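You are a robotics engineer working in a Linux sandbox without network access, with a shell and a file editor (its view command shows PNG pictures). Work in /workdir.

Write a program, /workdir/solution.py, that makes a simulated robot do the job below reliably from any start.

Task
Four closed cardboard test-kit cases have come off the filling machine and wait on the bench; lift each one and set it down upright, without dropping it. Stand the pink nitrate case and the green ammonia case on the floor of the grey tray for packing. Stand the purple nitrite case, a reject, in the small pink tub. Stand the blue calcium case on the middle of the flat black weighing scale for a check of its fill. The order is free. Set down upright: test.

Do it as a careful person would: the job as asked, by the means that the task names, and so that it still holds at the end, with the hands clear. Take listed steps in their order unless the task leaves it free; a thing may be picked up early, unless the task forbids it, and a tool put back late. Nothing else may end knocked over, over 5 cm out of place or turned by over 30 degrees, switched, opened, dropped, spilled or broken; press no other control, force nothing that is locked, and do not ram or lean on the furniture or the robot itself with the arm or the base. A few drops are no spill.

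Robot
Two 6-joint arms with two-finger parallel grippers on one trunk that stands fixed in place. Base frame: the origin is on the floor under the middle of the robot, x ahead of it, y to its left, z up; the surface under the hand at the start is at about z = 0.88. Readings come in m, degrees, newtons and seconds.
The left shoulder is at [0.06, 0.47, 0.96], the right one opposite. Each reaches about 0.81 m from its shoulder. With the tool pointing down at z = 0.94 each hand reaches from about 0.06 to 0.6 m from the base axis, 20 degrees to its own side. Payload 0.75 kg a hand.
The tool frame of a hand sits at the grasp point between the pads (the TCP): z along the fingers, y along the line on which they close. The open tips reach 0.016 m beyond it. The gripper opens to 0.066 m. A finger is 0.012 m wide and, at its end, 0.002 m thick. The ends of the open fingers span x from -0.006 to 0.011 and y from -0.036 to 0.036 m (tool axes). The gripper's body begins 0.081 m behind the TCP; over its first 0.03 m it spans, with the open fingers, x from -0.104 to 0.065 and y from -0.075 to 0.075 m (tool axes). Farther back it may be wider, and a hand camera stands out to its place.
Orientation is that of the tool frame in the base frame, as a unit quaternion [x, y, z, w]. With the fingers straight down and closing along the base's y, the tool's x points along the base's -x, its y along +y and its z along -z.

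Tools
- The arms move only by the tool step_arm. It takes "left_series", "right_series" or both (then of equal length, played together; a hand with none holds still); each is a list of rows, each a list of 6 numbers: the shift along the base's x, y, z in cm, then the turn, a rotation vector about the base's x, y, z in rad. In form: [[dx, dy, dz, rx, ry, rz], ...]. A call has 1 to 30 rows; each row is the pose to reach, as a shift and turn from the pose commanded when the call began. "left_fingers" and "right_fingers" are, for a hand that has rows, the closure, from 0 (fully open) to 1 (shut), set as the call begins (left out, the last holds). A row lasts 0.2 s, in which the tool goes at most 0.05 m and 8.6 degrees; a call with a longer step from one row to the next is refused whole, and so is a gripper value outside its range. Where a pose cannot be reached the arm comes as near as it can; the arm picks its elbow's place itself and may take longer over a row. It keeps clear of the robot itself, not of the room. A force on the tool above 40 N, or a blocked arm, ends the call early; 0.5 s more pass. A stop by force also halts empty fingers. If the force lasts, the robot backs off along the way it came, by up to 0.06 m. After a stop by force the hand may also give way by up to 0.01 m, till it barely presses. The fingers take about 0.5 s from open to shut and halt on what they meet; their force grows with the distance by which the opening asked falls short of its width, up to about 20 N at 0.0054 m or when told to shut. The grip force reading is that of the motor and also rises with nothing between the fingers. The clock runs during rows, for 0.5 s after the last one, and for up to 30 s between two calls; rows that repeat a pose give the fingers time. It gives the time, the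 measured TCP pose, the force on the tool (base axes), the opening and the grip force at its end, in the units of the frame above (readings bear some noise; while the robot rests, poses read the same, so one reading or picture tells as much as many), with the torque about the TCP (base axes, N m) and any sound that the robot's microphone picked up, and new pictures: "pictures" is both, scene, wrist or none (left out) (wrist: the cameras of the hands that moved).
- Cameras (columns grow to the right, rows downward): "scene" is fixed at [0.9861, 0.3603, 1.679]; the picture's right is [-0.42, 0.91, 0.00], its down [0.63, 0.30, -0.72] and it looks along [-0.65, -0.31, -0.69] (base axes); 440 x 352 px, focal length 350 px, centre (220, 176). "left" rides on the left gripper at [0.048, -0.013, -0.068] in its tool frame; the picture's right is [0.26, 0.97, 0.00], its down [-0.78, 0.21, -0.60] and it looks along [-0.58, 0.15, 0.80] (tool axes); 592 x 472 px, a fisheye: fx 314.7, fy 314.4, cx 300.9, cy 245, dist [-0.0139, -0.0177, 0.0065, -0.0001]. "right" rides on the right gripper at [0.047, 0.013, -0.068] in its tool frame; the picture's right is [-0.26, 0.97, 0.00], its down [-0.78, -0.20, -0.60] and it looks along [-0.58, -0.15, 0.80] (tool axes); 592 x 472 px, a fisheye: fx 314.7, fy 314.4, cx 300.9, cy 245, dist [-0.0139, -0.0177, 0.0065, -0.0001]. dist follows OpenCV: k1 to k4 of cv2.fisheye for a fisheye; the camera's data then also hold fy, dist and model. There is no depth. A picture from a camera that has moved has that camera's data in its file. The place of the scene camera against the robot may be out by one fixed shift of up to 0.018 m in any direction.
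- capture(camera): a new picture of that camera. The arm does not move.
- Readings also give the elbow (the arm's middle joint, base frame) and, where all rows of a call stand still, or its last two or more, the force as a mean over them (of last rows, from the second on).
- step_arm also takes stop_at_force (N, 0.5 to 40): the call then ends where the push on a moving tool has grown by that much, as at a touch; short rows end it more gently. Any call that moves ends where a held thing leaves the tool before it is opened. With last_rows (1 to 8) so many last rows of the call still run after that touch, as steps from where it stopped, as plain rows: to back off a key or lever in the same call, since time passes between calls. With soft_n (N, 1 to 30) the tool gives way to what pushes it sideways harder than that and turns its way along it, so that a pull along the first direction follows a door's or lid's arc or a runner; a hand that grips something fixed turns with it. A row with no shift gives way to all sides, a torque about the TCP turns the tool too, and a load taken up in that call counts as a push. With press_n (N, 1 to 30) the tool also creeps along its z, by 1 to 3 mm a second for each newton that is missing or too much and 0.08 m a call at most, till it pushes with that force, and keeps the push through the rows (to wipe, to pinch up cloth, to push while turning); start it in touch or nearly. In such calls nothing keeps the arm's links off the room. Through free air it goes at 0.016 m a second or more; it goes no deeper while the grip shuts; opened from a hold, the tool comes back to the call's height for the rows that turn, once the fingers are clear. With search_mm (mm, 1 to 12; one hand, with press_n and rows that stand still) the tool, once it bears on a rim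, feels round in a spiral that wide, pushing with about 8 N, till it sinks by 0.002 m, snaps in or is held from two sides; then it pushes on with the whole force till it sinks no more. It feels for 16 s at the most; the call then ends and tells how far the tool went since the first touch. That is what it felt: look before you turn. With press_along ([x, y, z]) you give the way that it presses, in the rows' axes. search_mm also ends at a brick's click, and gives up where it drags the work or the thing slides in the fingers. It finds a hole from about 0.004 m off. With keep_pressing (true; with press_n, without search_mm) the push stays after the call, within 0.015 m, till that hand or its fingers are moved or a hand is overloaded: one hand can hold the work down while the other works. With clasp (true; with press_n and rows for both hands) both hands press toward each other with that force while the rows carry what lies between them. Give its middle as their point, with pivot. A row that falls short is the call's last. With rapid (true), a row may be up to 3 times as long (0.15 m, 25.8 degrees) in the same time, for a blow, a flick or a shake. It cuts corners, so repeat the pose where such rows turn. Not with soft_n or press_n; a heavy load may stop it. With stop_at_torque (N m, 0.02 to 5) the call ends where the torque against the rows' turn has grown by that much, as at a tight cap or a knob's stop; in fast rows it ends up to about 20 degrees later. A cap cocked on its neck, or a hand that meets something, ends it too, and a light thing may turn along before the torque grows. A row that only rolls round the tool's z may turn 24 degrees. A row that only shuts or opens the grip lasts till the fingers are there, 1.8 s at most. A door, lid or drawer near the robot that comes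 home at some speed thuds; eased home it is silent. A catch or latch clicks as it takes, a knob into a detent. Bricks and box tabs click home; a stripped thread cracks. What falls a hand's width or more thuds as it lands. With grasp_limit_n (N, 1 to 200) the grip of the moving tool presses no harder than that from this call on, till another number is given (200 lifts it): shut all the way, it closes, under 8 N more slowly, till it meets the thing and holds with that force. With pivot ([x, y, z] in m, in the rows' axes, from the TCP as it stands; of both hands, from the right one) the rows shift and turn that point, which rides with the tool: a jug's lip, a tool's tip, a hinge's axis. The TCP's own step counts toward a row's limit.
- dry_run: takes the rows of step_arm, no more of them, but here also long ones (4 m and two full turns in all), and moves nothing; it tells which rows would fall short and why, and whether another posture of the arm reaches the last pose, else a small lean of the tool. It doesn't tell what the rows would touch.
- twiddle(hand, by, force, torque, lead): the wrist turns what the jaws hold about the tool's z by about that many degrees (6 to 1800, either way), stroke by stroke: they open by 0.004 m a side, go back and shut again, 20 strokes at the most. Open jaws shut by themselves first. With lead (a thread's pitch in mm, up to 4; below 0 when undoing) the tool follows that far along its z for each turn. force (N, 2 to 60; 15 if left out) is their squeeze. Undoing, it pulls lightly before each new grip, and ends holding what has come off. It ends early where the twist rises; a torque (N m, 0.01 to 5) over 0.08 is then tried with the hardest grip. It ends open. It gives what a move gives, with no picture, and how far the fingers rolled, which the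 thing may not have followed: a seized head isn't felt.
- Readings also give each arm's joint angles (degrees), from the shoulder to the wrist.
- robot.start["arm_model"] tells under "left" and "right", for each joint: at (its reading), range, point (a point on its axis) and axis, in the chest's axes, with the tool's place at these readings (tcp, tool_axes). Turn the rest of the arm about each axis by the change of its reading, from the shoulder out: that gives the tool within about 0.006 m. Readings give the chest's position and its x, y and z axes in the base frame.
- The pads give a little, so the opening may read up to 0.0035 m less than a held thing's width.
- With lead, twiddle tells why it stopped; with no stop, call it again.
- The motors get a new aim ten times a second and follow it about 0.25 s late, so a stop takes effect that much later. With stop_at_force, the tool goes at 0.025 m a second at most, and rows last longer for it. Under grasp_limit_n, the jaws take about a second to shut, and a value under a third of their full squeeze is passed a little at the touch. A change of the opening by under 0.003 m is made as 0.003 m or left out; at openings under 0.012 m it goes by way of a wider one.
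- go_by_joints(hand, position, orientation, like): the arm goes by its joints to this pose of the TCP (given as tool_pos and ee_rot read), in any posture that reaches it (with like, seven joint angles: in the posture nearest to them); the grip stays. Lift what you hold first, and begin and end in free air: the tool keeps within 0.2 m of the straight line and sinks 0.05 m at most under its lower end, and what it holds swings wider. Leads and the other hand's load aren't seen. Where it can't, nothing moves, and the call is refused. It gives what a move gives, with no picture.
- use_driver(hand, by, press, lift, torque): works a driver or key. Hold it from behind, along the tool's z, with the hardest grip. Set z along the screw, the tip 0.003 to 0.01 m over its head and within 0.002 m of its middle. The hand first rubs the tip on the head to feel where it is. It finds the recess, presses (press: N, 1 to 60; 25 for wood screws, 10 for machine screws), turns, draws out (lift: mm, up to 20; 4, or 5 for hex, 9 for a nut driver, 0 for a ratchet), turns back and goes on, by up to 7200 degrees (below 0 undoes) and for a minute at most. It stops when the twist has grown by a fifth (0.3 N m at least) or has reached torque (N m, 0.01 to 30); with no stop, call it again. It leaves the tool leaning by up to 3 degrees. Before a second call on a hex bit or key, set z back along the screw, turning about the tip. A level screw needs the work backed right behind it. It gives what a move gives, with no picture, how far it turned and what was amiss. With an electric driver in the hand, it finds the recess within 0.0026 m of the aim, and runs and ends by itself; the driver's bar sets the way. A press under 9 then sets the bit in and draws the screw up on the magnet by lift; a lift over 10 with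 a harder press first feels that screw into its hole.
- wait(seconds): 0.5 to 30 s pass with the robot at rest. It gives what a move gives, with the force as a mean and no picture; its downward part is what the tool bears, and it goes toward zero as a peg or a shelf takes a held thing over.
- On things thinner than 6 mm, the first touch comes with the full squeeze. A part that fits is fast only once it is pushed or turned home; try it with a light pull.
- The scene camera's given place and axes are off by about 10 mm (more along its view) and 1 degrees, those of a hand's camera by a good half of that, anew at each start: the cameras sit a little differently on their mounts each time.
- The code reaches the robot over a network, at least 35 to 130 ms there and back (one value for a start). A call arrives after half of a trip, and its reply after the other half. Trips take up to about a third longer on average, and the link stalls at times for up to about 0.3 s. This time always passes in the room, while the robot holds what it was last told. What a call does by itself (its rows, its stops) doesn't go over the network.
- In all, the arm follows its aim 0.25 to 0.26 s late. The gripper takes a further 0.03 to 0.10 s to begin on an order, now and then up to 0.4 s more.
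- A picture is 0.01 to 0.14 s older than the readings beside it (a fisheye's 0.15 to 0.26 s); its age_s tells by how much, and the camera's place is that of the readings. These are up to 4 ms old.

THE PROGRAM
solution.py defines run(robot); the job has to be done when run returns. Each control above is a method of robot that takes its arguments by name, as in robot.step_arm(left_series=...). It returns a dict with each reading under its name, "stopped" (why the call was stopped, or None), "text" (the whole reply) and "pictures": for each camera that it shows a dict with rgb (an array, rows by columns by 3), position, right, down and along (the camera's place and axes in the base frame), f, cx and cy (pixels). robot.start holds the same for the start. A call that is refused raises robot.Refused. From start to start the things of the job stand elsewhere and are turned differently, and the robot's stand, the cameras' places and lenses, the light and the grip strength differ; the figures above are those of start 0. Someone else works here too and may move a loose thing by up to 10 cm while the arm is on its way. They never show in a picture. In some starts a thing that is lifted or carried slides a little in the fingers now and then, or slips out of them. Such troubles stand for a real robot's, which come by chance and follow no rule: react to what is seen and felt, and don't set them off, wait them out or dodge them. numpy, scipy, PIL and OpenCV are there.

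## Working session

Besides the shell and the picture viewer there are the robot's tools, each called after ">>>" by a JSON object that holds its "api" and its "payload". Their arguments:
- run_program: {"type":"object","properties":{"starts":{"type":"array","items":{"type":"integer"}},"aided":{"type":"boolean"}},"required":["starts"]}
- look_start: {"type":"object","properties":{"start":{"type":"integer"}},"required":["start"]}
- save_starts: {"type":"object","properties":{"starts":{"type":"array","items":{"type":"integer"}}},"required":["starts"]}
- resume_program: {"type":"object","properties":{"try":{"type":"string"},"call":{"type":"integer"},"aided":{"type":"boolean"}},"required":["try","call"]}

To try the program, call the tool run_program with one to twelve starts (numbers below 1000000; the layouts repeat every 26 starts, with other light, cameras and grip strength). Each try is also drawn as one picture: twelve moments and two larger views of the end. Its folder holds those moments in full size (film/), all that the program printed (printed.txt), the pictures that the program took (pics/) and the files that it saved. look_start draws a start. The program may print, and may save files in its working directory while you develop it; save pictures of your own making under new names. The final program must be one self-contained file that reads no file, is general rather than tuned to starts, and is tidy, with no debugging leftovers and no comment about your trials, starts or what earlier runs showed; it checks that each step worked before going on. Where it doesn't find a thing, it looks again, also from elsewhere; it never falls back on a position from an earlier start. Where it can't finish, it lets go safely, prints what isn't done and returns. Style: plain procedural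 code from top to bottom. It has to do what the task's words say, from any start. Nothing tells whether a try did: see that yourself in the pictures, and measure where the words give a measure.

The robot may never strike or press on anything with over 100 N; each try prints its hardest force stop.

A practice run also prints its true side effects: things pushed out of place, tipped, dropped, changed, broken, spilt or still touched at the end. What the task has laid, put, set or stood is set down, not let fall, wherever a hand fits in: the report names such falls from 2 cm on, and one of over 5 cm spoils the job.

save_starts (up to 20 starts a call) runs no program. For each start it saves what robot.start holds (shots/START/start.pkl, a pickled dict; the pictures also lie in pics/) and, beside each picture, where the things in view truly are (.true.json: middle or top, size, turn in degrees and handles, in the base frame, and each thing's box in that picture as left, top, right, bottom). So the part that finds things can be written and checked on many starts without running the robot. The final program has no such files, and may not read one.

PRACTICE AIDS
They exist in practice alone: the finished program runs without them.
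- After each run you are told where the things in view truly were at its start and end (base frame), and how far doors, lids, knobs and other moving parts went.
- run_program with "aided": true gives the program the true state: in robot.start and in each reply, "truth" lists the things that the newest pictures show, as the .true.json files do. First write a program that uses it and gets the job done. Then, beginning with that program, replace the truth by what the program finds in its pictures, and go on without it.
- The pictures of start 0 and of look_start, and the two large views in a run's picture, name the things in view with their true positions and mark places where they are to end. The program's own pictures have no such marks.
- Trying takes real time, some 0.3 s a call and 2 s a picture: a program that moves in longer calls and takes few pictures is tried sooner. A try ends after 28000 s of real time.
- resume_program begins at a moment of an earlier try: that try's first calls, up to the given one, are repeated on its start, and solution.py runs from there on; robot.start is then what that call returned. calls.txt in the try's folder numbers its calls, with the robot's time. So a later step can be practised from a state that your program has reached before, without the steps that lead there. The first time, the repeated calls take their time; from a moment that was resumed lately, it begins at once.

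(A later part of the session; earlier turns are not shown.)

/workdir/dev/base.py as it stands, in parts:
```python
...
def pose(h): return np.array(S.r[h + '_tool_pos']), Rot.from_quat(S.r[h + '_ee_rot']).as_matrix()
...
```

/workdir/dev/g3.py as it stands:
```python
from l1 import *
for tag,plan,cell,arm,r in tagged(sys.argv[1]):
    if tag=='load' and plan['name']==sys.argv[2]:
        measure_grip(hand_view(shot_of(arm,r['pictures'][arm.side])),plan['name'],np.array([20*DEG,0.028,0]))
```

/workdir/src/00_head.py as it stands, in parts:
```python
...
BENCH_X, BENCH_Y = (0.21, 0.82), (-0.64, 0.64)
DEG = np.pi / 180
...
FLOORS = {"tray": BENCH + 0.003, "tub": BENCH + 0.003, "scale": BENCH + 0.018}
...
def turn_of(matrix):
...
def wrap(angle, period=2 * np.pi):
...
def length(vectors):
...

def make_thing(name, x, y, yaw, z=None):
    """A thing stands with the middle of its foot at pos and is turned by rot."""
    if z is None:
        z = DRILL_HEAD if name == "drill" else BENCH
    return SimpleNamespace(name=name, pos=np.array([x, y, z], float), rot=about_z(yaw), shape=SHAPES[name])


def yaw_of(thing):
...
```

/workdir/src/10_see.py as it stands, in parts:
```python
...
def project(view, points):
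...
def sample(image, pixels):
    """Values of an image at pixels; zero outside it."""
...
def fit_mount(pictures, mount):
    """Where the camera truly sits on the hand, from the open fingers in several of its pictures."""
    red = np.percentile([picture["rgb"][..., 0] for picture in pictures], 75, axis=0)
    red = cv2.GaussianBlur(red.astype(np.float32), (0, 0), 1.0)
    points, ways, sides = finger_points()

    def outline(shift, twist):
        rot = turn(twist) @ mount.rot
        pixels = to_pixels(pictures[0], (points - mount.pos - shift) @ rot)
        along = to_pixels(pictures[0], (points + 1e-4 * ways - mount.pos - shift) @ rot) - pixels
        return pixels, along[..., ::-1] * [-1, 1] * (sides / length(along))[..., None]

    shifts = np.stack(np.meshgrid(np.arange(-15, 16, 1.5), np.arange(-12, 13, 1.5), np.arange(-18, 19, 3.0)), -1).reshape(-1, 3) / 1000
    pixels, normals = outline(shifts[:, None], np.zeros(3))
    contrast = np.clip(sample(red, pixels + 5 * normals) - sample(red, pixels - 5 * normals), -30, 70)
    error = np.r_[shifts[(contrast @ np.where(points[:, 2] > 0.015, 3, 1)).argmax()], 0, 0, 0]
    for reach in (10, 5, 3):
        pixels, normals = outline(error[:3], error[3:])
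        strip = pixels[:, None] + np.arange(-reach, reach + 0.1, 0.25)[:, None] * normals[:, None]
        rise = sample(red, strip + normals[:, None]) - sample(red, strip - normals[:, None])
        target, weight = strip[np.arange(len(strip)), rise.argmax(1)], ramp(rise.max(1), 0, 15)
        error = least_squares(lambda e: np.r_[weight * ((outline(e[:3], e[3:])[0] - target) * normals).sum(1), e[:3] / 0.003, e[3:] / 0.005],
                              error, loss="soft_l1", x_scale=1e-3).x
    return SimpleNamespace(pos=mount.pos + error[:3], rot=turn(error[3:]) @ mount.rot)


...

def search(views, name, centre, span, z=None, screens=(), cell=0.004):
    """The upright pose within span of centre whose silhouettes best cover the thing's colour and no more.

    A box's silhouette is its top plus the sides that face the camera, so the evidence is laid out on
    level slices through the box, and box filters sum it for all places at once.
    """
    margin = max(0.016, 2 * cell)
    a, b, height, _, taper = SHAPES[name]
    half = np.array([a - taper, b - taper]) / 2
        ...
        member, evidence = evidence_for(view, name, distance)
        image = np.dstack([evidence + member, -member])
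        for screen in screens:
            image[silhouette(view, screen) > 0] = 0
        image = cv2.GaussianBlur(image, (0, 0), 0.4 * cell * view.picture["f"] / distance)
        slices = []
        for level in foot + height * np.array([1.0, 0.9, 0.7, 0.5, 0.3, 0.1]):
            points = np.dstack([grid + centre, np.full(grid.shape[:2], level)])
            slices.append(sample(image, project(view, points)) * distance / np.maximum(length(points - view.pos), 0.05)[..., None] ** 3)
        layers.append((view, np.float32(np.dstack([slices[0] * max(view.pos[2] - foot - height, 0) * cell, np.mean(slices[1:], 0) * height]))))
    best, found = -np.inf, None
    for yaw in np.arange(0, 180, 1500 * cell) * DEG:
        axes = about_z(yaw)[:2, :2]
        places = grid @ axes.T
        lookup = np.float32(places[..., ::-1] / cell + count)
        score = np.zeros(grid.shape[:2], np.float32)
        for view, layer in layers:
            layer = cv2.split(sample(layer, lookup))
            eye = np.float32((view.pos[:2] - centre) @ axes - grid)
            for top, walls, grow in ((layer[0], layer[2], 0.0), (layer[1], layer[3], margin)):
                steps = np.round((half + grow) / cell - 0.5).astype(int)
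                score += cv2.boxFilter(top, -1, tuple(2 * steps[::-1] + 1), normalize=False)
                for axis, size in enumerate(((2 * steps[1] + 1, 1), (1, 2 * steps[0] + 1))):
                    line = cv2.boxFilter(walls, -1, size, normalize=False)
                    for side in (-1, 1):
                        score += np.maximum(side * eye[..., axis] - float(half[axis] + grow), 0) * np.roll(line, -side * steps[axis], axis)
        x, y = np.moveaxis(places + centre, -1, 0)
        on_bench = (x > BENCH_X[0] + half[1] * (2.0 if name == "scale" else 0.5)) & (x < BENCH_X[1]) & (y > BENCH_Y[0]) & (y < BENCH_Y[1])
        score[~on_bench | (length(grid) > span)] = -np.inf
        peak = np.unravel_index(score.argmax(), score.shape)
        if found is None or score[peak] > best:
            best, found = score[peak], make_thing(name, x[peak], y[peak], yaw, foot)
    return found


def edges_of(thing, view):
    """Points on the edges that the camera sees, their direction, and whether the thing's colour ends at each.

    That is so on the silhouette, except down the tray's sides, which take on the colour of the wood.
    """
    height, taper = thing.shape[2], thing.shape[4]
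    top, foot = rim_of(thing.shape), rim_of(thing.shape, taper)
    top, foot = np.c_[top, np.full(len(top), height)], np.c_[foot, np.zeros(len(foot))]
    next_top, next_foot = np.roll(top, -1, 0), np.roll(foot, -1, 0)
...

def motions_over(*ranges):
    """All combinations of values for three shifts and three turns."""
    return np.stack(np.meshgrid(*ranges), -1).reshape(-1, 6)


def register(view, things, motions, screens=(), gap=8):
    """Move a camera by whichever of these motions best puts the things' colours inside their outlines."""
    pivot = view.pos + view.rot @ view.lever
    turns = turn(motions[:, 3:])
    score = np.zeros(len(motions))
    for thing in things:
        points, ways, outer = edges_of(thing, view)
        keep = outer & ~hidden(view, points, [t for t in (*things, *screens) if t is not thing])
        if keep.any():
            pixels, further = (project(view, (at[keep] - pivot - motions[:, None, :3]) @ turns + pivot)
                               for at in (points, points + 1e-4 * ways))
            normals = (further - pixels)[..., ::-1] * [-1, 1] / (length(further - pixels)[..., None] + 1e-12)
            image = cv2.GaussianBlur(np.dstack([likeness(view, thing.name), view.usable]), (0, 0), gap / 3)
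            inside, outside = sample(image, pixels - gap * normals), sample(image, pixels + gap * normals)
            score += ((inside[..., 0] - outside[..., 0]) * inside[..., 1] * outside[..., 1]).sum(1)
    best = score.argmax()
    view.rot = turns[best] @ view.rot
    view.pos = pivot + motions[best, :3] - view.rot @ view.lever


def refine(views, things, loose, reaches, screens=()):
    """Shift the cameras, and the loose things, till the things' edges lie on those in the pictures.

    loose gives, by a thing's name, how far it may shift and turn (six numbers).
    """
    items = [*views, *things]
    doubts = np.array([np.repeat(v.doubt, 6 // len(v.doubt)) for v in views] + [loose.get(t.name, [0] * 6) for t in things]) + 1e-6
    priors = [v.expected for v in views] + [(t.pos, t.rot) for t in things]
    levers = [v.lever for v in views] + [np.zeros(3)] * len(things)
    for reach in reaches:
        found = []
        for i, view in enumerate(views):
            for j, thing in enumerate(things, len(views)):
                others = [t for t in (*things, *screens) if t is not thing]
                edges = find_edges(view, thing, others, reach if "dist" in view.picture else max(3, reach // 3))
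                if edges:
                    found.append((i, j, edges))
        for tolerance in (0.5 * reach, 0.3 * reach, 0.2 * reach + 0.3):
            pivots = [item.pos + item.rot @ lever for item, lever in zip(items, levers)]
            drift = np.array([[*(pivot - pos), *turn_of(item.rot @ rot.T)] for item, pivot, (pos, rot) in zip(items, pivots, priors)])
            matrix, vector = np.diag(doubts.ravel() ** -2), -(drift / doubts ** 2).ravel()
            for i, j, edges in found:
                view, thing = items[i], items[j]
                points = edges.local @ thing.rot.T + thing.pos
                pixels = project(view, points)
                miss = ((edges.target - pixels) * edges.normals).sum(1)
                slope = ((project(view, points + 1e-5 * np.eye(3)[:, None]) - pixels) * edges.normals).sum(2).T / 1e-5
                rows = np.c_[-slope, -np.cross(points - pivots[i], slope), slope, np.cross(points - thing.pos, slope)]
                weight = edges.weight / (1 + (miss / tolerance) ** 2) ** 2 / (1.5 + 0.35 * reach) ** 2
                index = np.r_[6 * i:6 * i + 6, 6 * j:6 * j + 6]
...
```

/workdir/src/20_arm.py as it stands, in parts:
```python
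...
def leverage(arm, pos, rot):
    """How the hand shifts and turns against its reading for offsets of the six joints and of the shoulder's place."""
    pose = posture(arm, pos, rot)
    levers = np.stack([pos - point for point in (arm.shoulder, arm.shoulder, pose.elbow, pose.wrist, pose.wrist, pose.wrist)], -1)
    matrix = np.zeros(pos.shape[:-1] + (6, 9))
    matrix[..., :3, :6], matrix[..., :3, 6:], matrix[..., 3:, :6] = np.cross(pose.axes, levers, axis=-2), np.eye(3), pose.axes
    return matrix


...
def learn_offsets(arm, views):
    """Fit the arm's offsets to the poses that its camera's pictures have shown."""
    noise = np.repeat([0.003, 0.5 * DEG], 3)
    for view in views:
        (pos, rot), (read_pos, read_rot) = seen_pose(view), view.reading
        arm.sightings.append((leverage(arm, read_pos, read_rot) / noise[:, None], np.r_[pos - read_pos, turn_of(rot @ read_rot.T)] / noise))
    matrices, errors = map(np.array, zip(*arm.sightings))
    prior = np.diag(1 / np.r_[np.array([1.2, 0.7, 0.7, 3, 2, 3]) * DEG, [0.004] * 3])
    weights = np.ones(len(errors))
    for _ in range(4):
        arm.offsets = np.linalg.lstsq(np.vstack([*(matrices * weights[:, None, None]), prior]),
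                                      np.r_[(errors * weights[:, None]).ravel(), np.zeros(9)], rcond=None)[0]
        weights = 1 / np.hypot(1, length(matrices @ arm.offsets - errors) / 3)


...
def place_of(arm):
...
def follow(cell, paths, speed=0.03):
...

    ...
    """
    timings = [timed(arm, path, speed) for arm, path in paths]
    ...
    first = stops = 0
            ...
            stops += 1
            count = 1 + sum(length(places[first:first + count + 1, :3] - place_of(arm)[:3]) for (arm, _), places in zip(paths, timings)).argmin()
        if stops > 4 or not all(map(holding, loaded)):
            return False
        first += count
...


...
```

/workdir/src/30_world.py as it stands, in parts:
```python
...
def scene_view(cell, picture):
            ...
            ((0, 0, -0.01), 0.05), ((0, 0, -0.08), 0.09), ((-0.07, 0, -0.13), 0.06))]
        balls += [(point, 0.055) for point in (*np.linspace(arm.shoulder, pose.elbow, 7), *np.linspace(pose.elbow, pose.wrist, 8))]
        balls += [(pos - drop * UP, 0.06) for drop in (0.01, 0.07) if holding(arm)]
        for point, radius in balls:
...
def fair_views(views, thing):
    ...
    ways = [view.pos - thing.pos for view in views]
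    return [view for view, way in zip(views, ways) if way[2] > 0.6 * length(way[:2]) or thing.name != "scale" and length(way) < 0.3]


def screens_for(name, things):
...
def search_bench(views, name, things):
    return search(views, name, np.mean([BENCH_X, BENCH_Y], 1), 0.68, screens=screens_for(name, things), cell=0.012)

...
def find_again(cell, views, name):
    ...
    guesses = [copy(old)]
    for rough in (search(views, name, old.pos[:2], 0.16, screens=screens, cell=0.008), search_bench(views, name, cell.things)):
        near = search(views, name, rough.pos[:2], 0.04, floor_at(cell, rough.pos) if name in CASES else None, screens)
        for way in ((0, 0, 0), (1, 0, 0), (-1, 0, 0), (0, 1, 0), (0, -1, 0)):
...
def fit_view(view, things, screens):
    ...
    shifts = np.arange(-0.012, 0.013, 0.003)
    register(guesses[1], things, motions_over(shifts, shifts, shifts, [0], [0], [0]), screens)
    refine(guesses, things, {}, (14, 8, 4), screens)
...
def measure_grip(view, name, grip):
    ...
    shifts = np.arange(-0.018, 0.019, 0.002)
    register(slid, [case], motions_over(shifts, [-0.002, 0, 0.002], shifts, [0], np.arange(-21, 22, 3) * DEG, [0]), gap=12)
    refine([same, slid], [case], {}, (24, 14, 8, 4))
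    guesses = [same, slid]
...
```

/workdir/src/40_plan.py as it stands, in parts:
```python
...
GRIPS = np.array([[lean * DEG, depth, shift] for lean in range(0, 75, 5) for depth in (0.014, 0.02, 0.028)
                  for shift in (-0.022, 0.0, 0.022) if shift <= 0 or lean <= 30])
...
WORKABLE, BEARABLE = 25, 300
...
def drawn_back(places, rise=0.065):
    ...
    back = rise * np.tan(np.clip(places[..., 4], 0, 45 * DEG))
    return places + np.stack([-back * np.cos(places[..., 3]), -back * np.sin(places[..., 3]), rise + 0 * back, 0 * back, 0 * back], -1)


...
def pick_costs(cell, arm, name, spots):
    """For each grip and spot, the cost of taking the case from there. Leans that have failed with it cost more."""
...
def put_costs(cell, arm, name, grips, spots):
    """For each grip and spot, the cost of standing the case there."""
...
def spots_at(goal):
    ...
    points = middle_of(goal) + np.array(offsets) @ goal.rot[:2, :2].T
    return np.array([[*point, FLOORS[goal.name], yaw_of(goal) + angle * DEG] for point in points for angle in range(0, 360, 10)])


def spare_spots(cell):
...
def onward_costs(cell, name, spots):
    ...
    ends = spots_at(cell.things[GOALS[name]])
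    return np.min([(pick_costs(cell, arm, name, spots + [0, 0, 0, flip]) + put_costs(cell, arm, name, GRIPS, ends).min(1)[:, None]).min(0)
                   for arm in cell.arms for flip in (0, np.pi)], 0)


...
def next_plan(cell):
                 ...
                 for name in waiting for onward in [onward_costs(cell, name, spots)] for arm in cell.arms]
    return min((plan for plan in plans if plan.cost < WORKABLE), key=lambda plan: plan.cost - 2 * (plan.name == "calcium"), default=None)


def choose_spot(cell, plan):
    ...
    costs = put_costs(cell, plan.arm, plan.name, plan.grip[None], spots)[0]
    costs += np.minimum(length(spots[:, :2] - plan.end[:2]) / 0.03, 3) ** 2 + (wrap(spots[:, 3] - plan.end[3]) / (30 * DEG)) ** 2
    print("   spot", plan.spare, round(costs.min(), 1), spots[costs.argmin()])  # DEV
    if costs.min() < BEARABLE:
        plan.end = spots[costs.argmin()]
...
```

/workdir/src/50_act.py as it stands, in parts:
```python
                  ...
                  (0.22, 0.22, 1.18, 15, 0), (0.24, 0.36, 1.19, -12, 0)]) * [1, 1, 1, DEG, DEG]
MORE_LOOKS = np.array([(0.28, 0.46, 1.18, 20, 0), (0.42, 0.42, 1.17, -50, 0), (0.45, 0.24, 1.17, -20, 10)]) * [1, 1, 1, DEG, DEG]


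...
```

```bash
cd /workdir; python3 dev/s2.py 122 134 > tmp/before.txt; python3 - <<'EOF'
import re
def edit(p,pairs):
    s=open(p).read()
    for a,b in pairs:
        assert s.count(a)==1,(p,a,s.count(a))
        s=s.replace(a,b)
    open(p,'w').write(s)
edit('src/10_see.py',[
('''    shifts = np.stack(np.meshgrid(np.arange(-15, 16, 1.5), np.arange(-12, 13, 1.5), np.arange(-18, 19, 3.0)), -1).reshape(-1, 3) / 1000
''','''    shifts = combinations(np.arange(-15, 16, 1.5), np.arange(-12, 13, 1.5), np.arange(-18, 19, 3.0)) / 1000
'''),
('''        error = least_squares(lambda e: np.r_[weight * ((outline(e[:3], e[3:])[0] - target) * normals).sum(1), e[:3] / 0.003, e[3:] / 0.005],
                              error, loss="soft_l1", x_scale=1e-3).x
''','''        error = least_squares(lambda e: np.r_[weight * ((outline(e[:3], e[3:])[0] - target) * normals).sum(1),
                                              e[:3] / 0.003, e[3:] / 0.005], error, loss="soft_l1", x_scale=1e-3).x
'''),
('''            slices.append(sample(image, project(view, points)) * distance / np.maximum(length(points - view.pos), 0.05)[..., None] ** 3)
        layers.append((view, np.float32(np.dstack([slices[0] * max(view.pos[2] - foot - height, 0) * cell, np.mean(slices[1:], 0) * height]))))
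''','''            weight = distance / np.maximum(length(points - view.pos), 0.05) ** 3
            slices.append(sample(image, project(view, points)) * weight[..., None])
        top, walls = slices[0] * max(view.pos[2] - foot - height, 0) * cell, np.mean(slices[1:], 0) * height
        layers.append((view, np.float32(np.dstack([top, walls]))))
'''),
('''                        score += np.maximum(side * eye[..., axis] - float(half[axis] + grow), 0) * np.roll(line, -side * steps[axis], axis)
''','''                        facing = np.maximum(side * eye[..., axis] - float(half[axis] + grow), 0)
                        score += facing * np.roll(line, -side * steps[axis], axis)
'''),
('''        on_bench = (x > BENCH_X[0] + half[1] * (2.0 if name == "scale" else 0.5)) & (x < BENCH_X[1]) & (y > BENCH_Y[0]) & (y < BENCH_Y[1])
''','''        nearest = BENCH_X[0] + half[1] * (2.0 if name == "scale" else 0.5)
        on_bench = (x > nearest) & (x < BENCH_X[1]) & (y > BENCH_Y[0]) & (y < BENCH_Y[1])
'''),
('''    doubts = np.array([np.repeat(v.doubt, 6 // len(v.doubt)) for v in views] + [loose.get(t.name, [0] * 6) for t in things]) + 1e-6
''','''    doubts = 1e-6 + np.array([np.repeat(v.doubt, 6 // len(v.doubt)) for v in views]
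                             + [loose.get(t.name, [0] * 6) for t in things])
'''),
('''            drift = np.array([[*(pivot - pos), *turn_of(item.rot @ rot.T)] for item, pivot, (pos, rot) in zip(items, pivots, priors)])
''','''            drift = np.array([[*(pivot - pos), *turn_of(item.rot @ rot.T)]
                              for item, pivot, (pos, rot) in zip(items, pivots, priors)])
'''),
('''def motions_over(*ranges):
    """All combinations of values for three shifts and three turns."""
    return np.stack(np.meshgrid(*ranges), -1).reshape(-1, 6)


''',''),
('''    """Move a camera by whichever of these motions best puts the things' colours inside their outlines."""''',
 '''    """Move a camera by whichever motion (a shift and a turn) best puts the things' colours inside their outlines."""'''),
])
s=open('src/10_see.py').read(); i=s.index('def search('); j=s.index('def edges_of(')
open('src/10_see.py','w').write(s[:i]+re.sub(r'\bcell\b','pitch',s[i:j])+s[j:])
edit('src/00_head.py',[('''def make_thing(''','''def combinations(*ranges):
    return np.stack(np.meshgrid(*ranges), -1).reshape(-1, len(ranges))


def make_thing(''')])
edit('src/20_arm.py',[
('''    levers = np.stack([pos - point for point in (arm.shoulder, arm.shoulder, pose.elbow, pose.wrist, pose.wrist, pose.wrist)], -1)
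''','''    joints = (arm.shoulder, arm.shoulder, pose.elbow, pose.wrist, pose.wrist, pose.wrist)
    levers = np.stack([pos - joint for joint in joints], -1)
'''),
('''    matrix[..., :3, :6], matrix[..., :3, 6:], matrix[..., 3:, :6] = np.cross(pose.axes, levers, axis=-2), np.eye(3), pose.axes
''','''    matrix[..., :3, :6] = np.cross(pose.axes, levers, axis=-2)
    matrix[..., :3, 6:] = np.eye(3)
    matrix[..., 3:, :6] = pose.axes
'''),
('''        arm.sightings.append((leverage(arm, read_pos, read_rot) / noise[:, None], np.r_[pos - read_pos, turn_of(rot @ read_rot.T)] / noise))
''','''        error = np.r_[pos - read_pos, turn_of(rot @ read_rot.T)]
        arm.sightings.append((leverage(arm, read_pos, read_rot) / noise[:, None], error / noise))
'''),
('''            count = 1 + sum(length(places[first:first + count + 1, :3] - place_of(arm)[:3]) for (arm, _), places in zip(paths, timings)).argmin()
''','''            count = 1 + sum(length(places[first:first + count + 1, :3] - place_of(arm)[:3])
                            for (arm, _), places in zip(paths, timings)).argmin()
''')])
edit('src/30_world.py',[
('''        balls += [(point, 0.055) for point in (*np.linspace(arm.shoulder, pose.elbow, 7), *np.linspace(pose.elbow, pose.wrist, 8))]
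''','''        balls += [(point, 0.055) for point in np.linspace(arm.shoulder, pose.elbow, 7)]
        balls += [(point, 0.055) for point in np.linspace(pose.elbow, pose.wrist, 8)]
'''),
('''    return [view for view, way in zip(views, ways) if way[2] > 0.6 * length(way[:2]) or thing.name != "scale" and length(way) < 0.3]
''','''    return [view for view, way in zip(views, ways)
            if way[2] > 0.6 * length(way[:2]) or thing.name != "scale" and length(way) < 0.3]
'''),
('''    for rough in (search(views, name, old.pos[:2], 0.16, screens=screens, cell=0.008), search_bench(views, name, cell.things)):
''','''    for rough in (search(views, name, old.pos[:2], 0.16, screens=screens, pitch=0.008),
                  search_bench(views, name, cell.things)):
'''),
('cell=0.012','pitch=0.012'),
('motions_over(shifts, shifts','combinations(shifts, shifts'),
('''    register(slid, [case], motions_over(shifts, [-0.002, 0, 0.002], shifts, [0], np.arange(-21, 22, 3) * DEG, [0]), gap=12)
''','''    motions = combinations(shifts, [-0.002, 0, 0.002], shifts, [0], np.arange(-21, 22, 3) * DEG, [0])
    register(slid, [case], motions, gap=12)
''')])
edit('src/40_plan.py',[
('''    return places + np.stack([-back * np.cos(places[..., 3]), -back * np.sin(places[..., 3]), rise + 0 * back, 0 * back, 0 * back], -1)
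''','''    heading = places[..., 3]
    return places + np.stack(np.broadcast_arrays(-back * np.cos(heading), -back * np.sin(heading), rise, 0, 0), -1)
'''),
('''    return np.array([[*point, FLOORS[goal.name], yaw_of(goal) + angle * DEG] for point in points for angle in range(0, 360, 10)])
''','''    return np.array([[*point, FLOORS[goal.name], yaw_of(goal) + angle * DEG]
                     for point in points for angle in range(0, 360, 10)])
'''),
('''    return np.min([(pick_costs(cell, arm, name, spots + [0, 0, 0, flip]) + put_costs(cell, arm, name, GRIPS, ends).min(1)[:, None]).min(0)
                   for arm in cell.arms for flip in (0, np.pi)], 0)
''','''    costs = []
    for arm in cell.arms:
        puts = put_costs(cell, arm, name, GRIPS, ends).min(1)[:, None]
        costs += [(pick_costs(cell, arm, name, spots + [0, 0, 0, flip]) + puts).min(0) for flip in (0, np.pi)]
    return np.min(costs, 0)
'''),
('''    return min((plan for plan in plans if plan.cost < WORKABLE), key=lambda plan: plan.cost - 2 * (plan.name == "calcium"), default=None)
''','''    workable = [plan for plan in plans if plan.cost < WORKABLE]
    return min(workable, key=lambda plan: plan.cost - 2 * (plan.name == "calcium"), default=None)
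'''),
('''    costs += np.minimum(length(spots[:, :2] - plan.end[:2]) / 0.03, 3) ** 2 + (wrap(spots[:, 3] - plan.end[3]) / (30 * DEG)) ** 2
''','''    costs += np.minimum(length(spots[:, :2] - plan.end[:2]) / 0.03, 3) ** 2
    costs += (wrap(spots[:, 3] - plan.end[3]) / (30 * DEG)) ** 2
''')])
edit('src/50_act.py',[('''(0.42, 0.42, 1.17, -50, 0), (0.45''','''(0.42, 0.42, 1.17, -50, 0),
                       (0.45''')])
EOF
python3 dev/s2.py 122 134 > tmp/after.txt; cat tmp/before.txt; diff tmp/before.txt tmp/after.txt; python3 dev/g3.py runs/011_start145 nitrite | head -2; python3 dev/s3.py 134; python3 dev/p3.py | cut -c1-220; ./build.sh final; grep -n "motions_over\|DEV" solution.py
```

```text
t122 [0. 2. 2. 1. 1. 3. 2.] [-0.  0.  0. -1.  0.  0. -2.] [0.76 0.84 0.74 0.83 0.87 0.81 0.8 ] [ 1. -3.] set()
t134 [1. 2. 4. 1. 1. 4. 2.] [-0.  1.  0.  0.  1.  1.  0.] [0.74 0.83 0.76 0.82 0.85 0.8  0.8 ] [0. 0.] set()
mean err [0.3 2.4 3.2 0.8 0.8 3.5 2.1] yaw [0.2 0.5 0.4 0.4 0.4 0.5 1.1] sup [0.75 0.84 0.75 0.83 0.86 0.8  0.8 ] min [0.74 0.83 0.74 0.82 0.85 0.8  0.8 ] t 8.3
   grip [18.9 -8.4  4.7] 12 0.78 105.0
   grip [19.3 -8.1  4.5] 13 0.84 104.0
time 1.8079397678375244
0  calcium/r 1.0 | nitrate/r 0.5 | ammonia/l 0.5 | nitrite/l 0.7 2s []
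4  ammonia/l 0.5 | nitrite/l 0.6 | nitrate/r 1.6 | calcium/r 8.5 1s []
17  nitrate/r 0.4 | nitrite/l 0.7 | ammonia/l 1.4 | calcium/r 6.2 1s []
18  nitrate/r 0.5 | ammonia/l 0.6 | nitrite/l 0.6 | calcium/r 6.7 1s []
25  nitrate/r 0.4 | ammonia/l 0.6 | nitrite/l 0.6 | calcium/r 6.9 1s []
34 scale [ 0.69 -0.05]->[ 0.78 -0.05] nitrate/r 0.4 | nitrite/l 0.8 | ammonia/l 1.3 4s ['calcium']
86 scale [ 0.69 -0.05]->[0.72 0.02] nitrate/r 0.4 | nitrite/l 0.8 | ammonia/l 1.3 | calcium/r 13.5 SPARE [0.35 0.17 0.88 0.52] | calcium/l 10.4 4s []
98 scale [ 0.64 -0.05]->[ 0.69 -0.02] calcium/r 2.5 | nitrate/r 0.5 | nitrite/l 0.6 | ammonia/l 0.7 2s []
136 scale [ 0.64 -0.05]->[ 0.68 -0.03] nitrate/r 0.5 | nitrite/l 0.6 | ammonia/l 1.3 | calcium/r 1.4 SPARE [ 0.43 -0.35  0.88  1.4 ] | calcium/r 1.2 4s []
174 scale [0.64 0.  ]->[0.69 0.05] nitrate/r 0.5 | ammonia/l 0.6 | nitrite/l 0.6 | calcium/r 8.0 SPARE [ 0.46 -0.34  0.88  1.4 ] | calcium/r 7.9 5s []
[0.007, 0.007, 0.01, 0.008, 0.04, 0.011, 0.008, 0.005]
1353 solution.py
```

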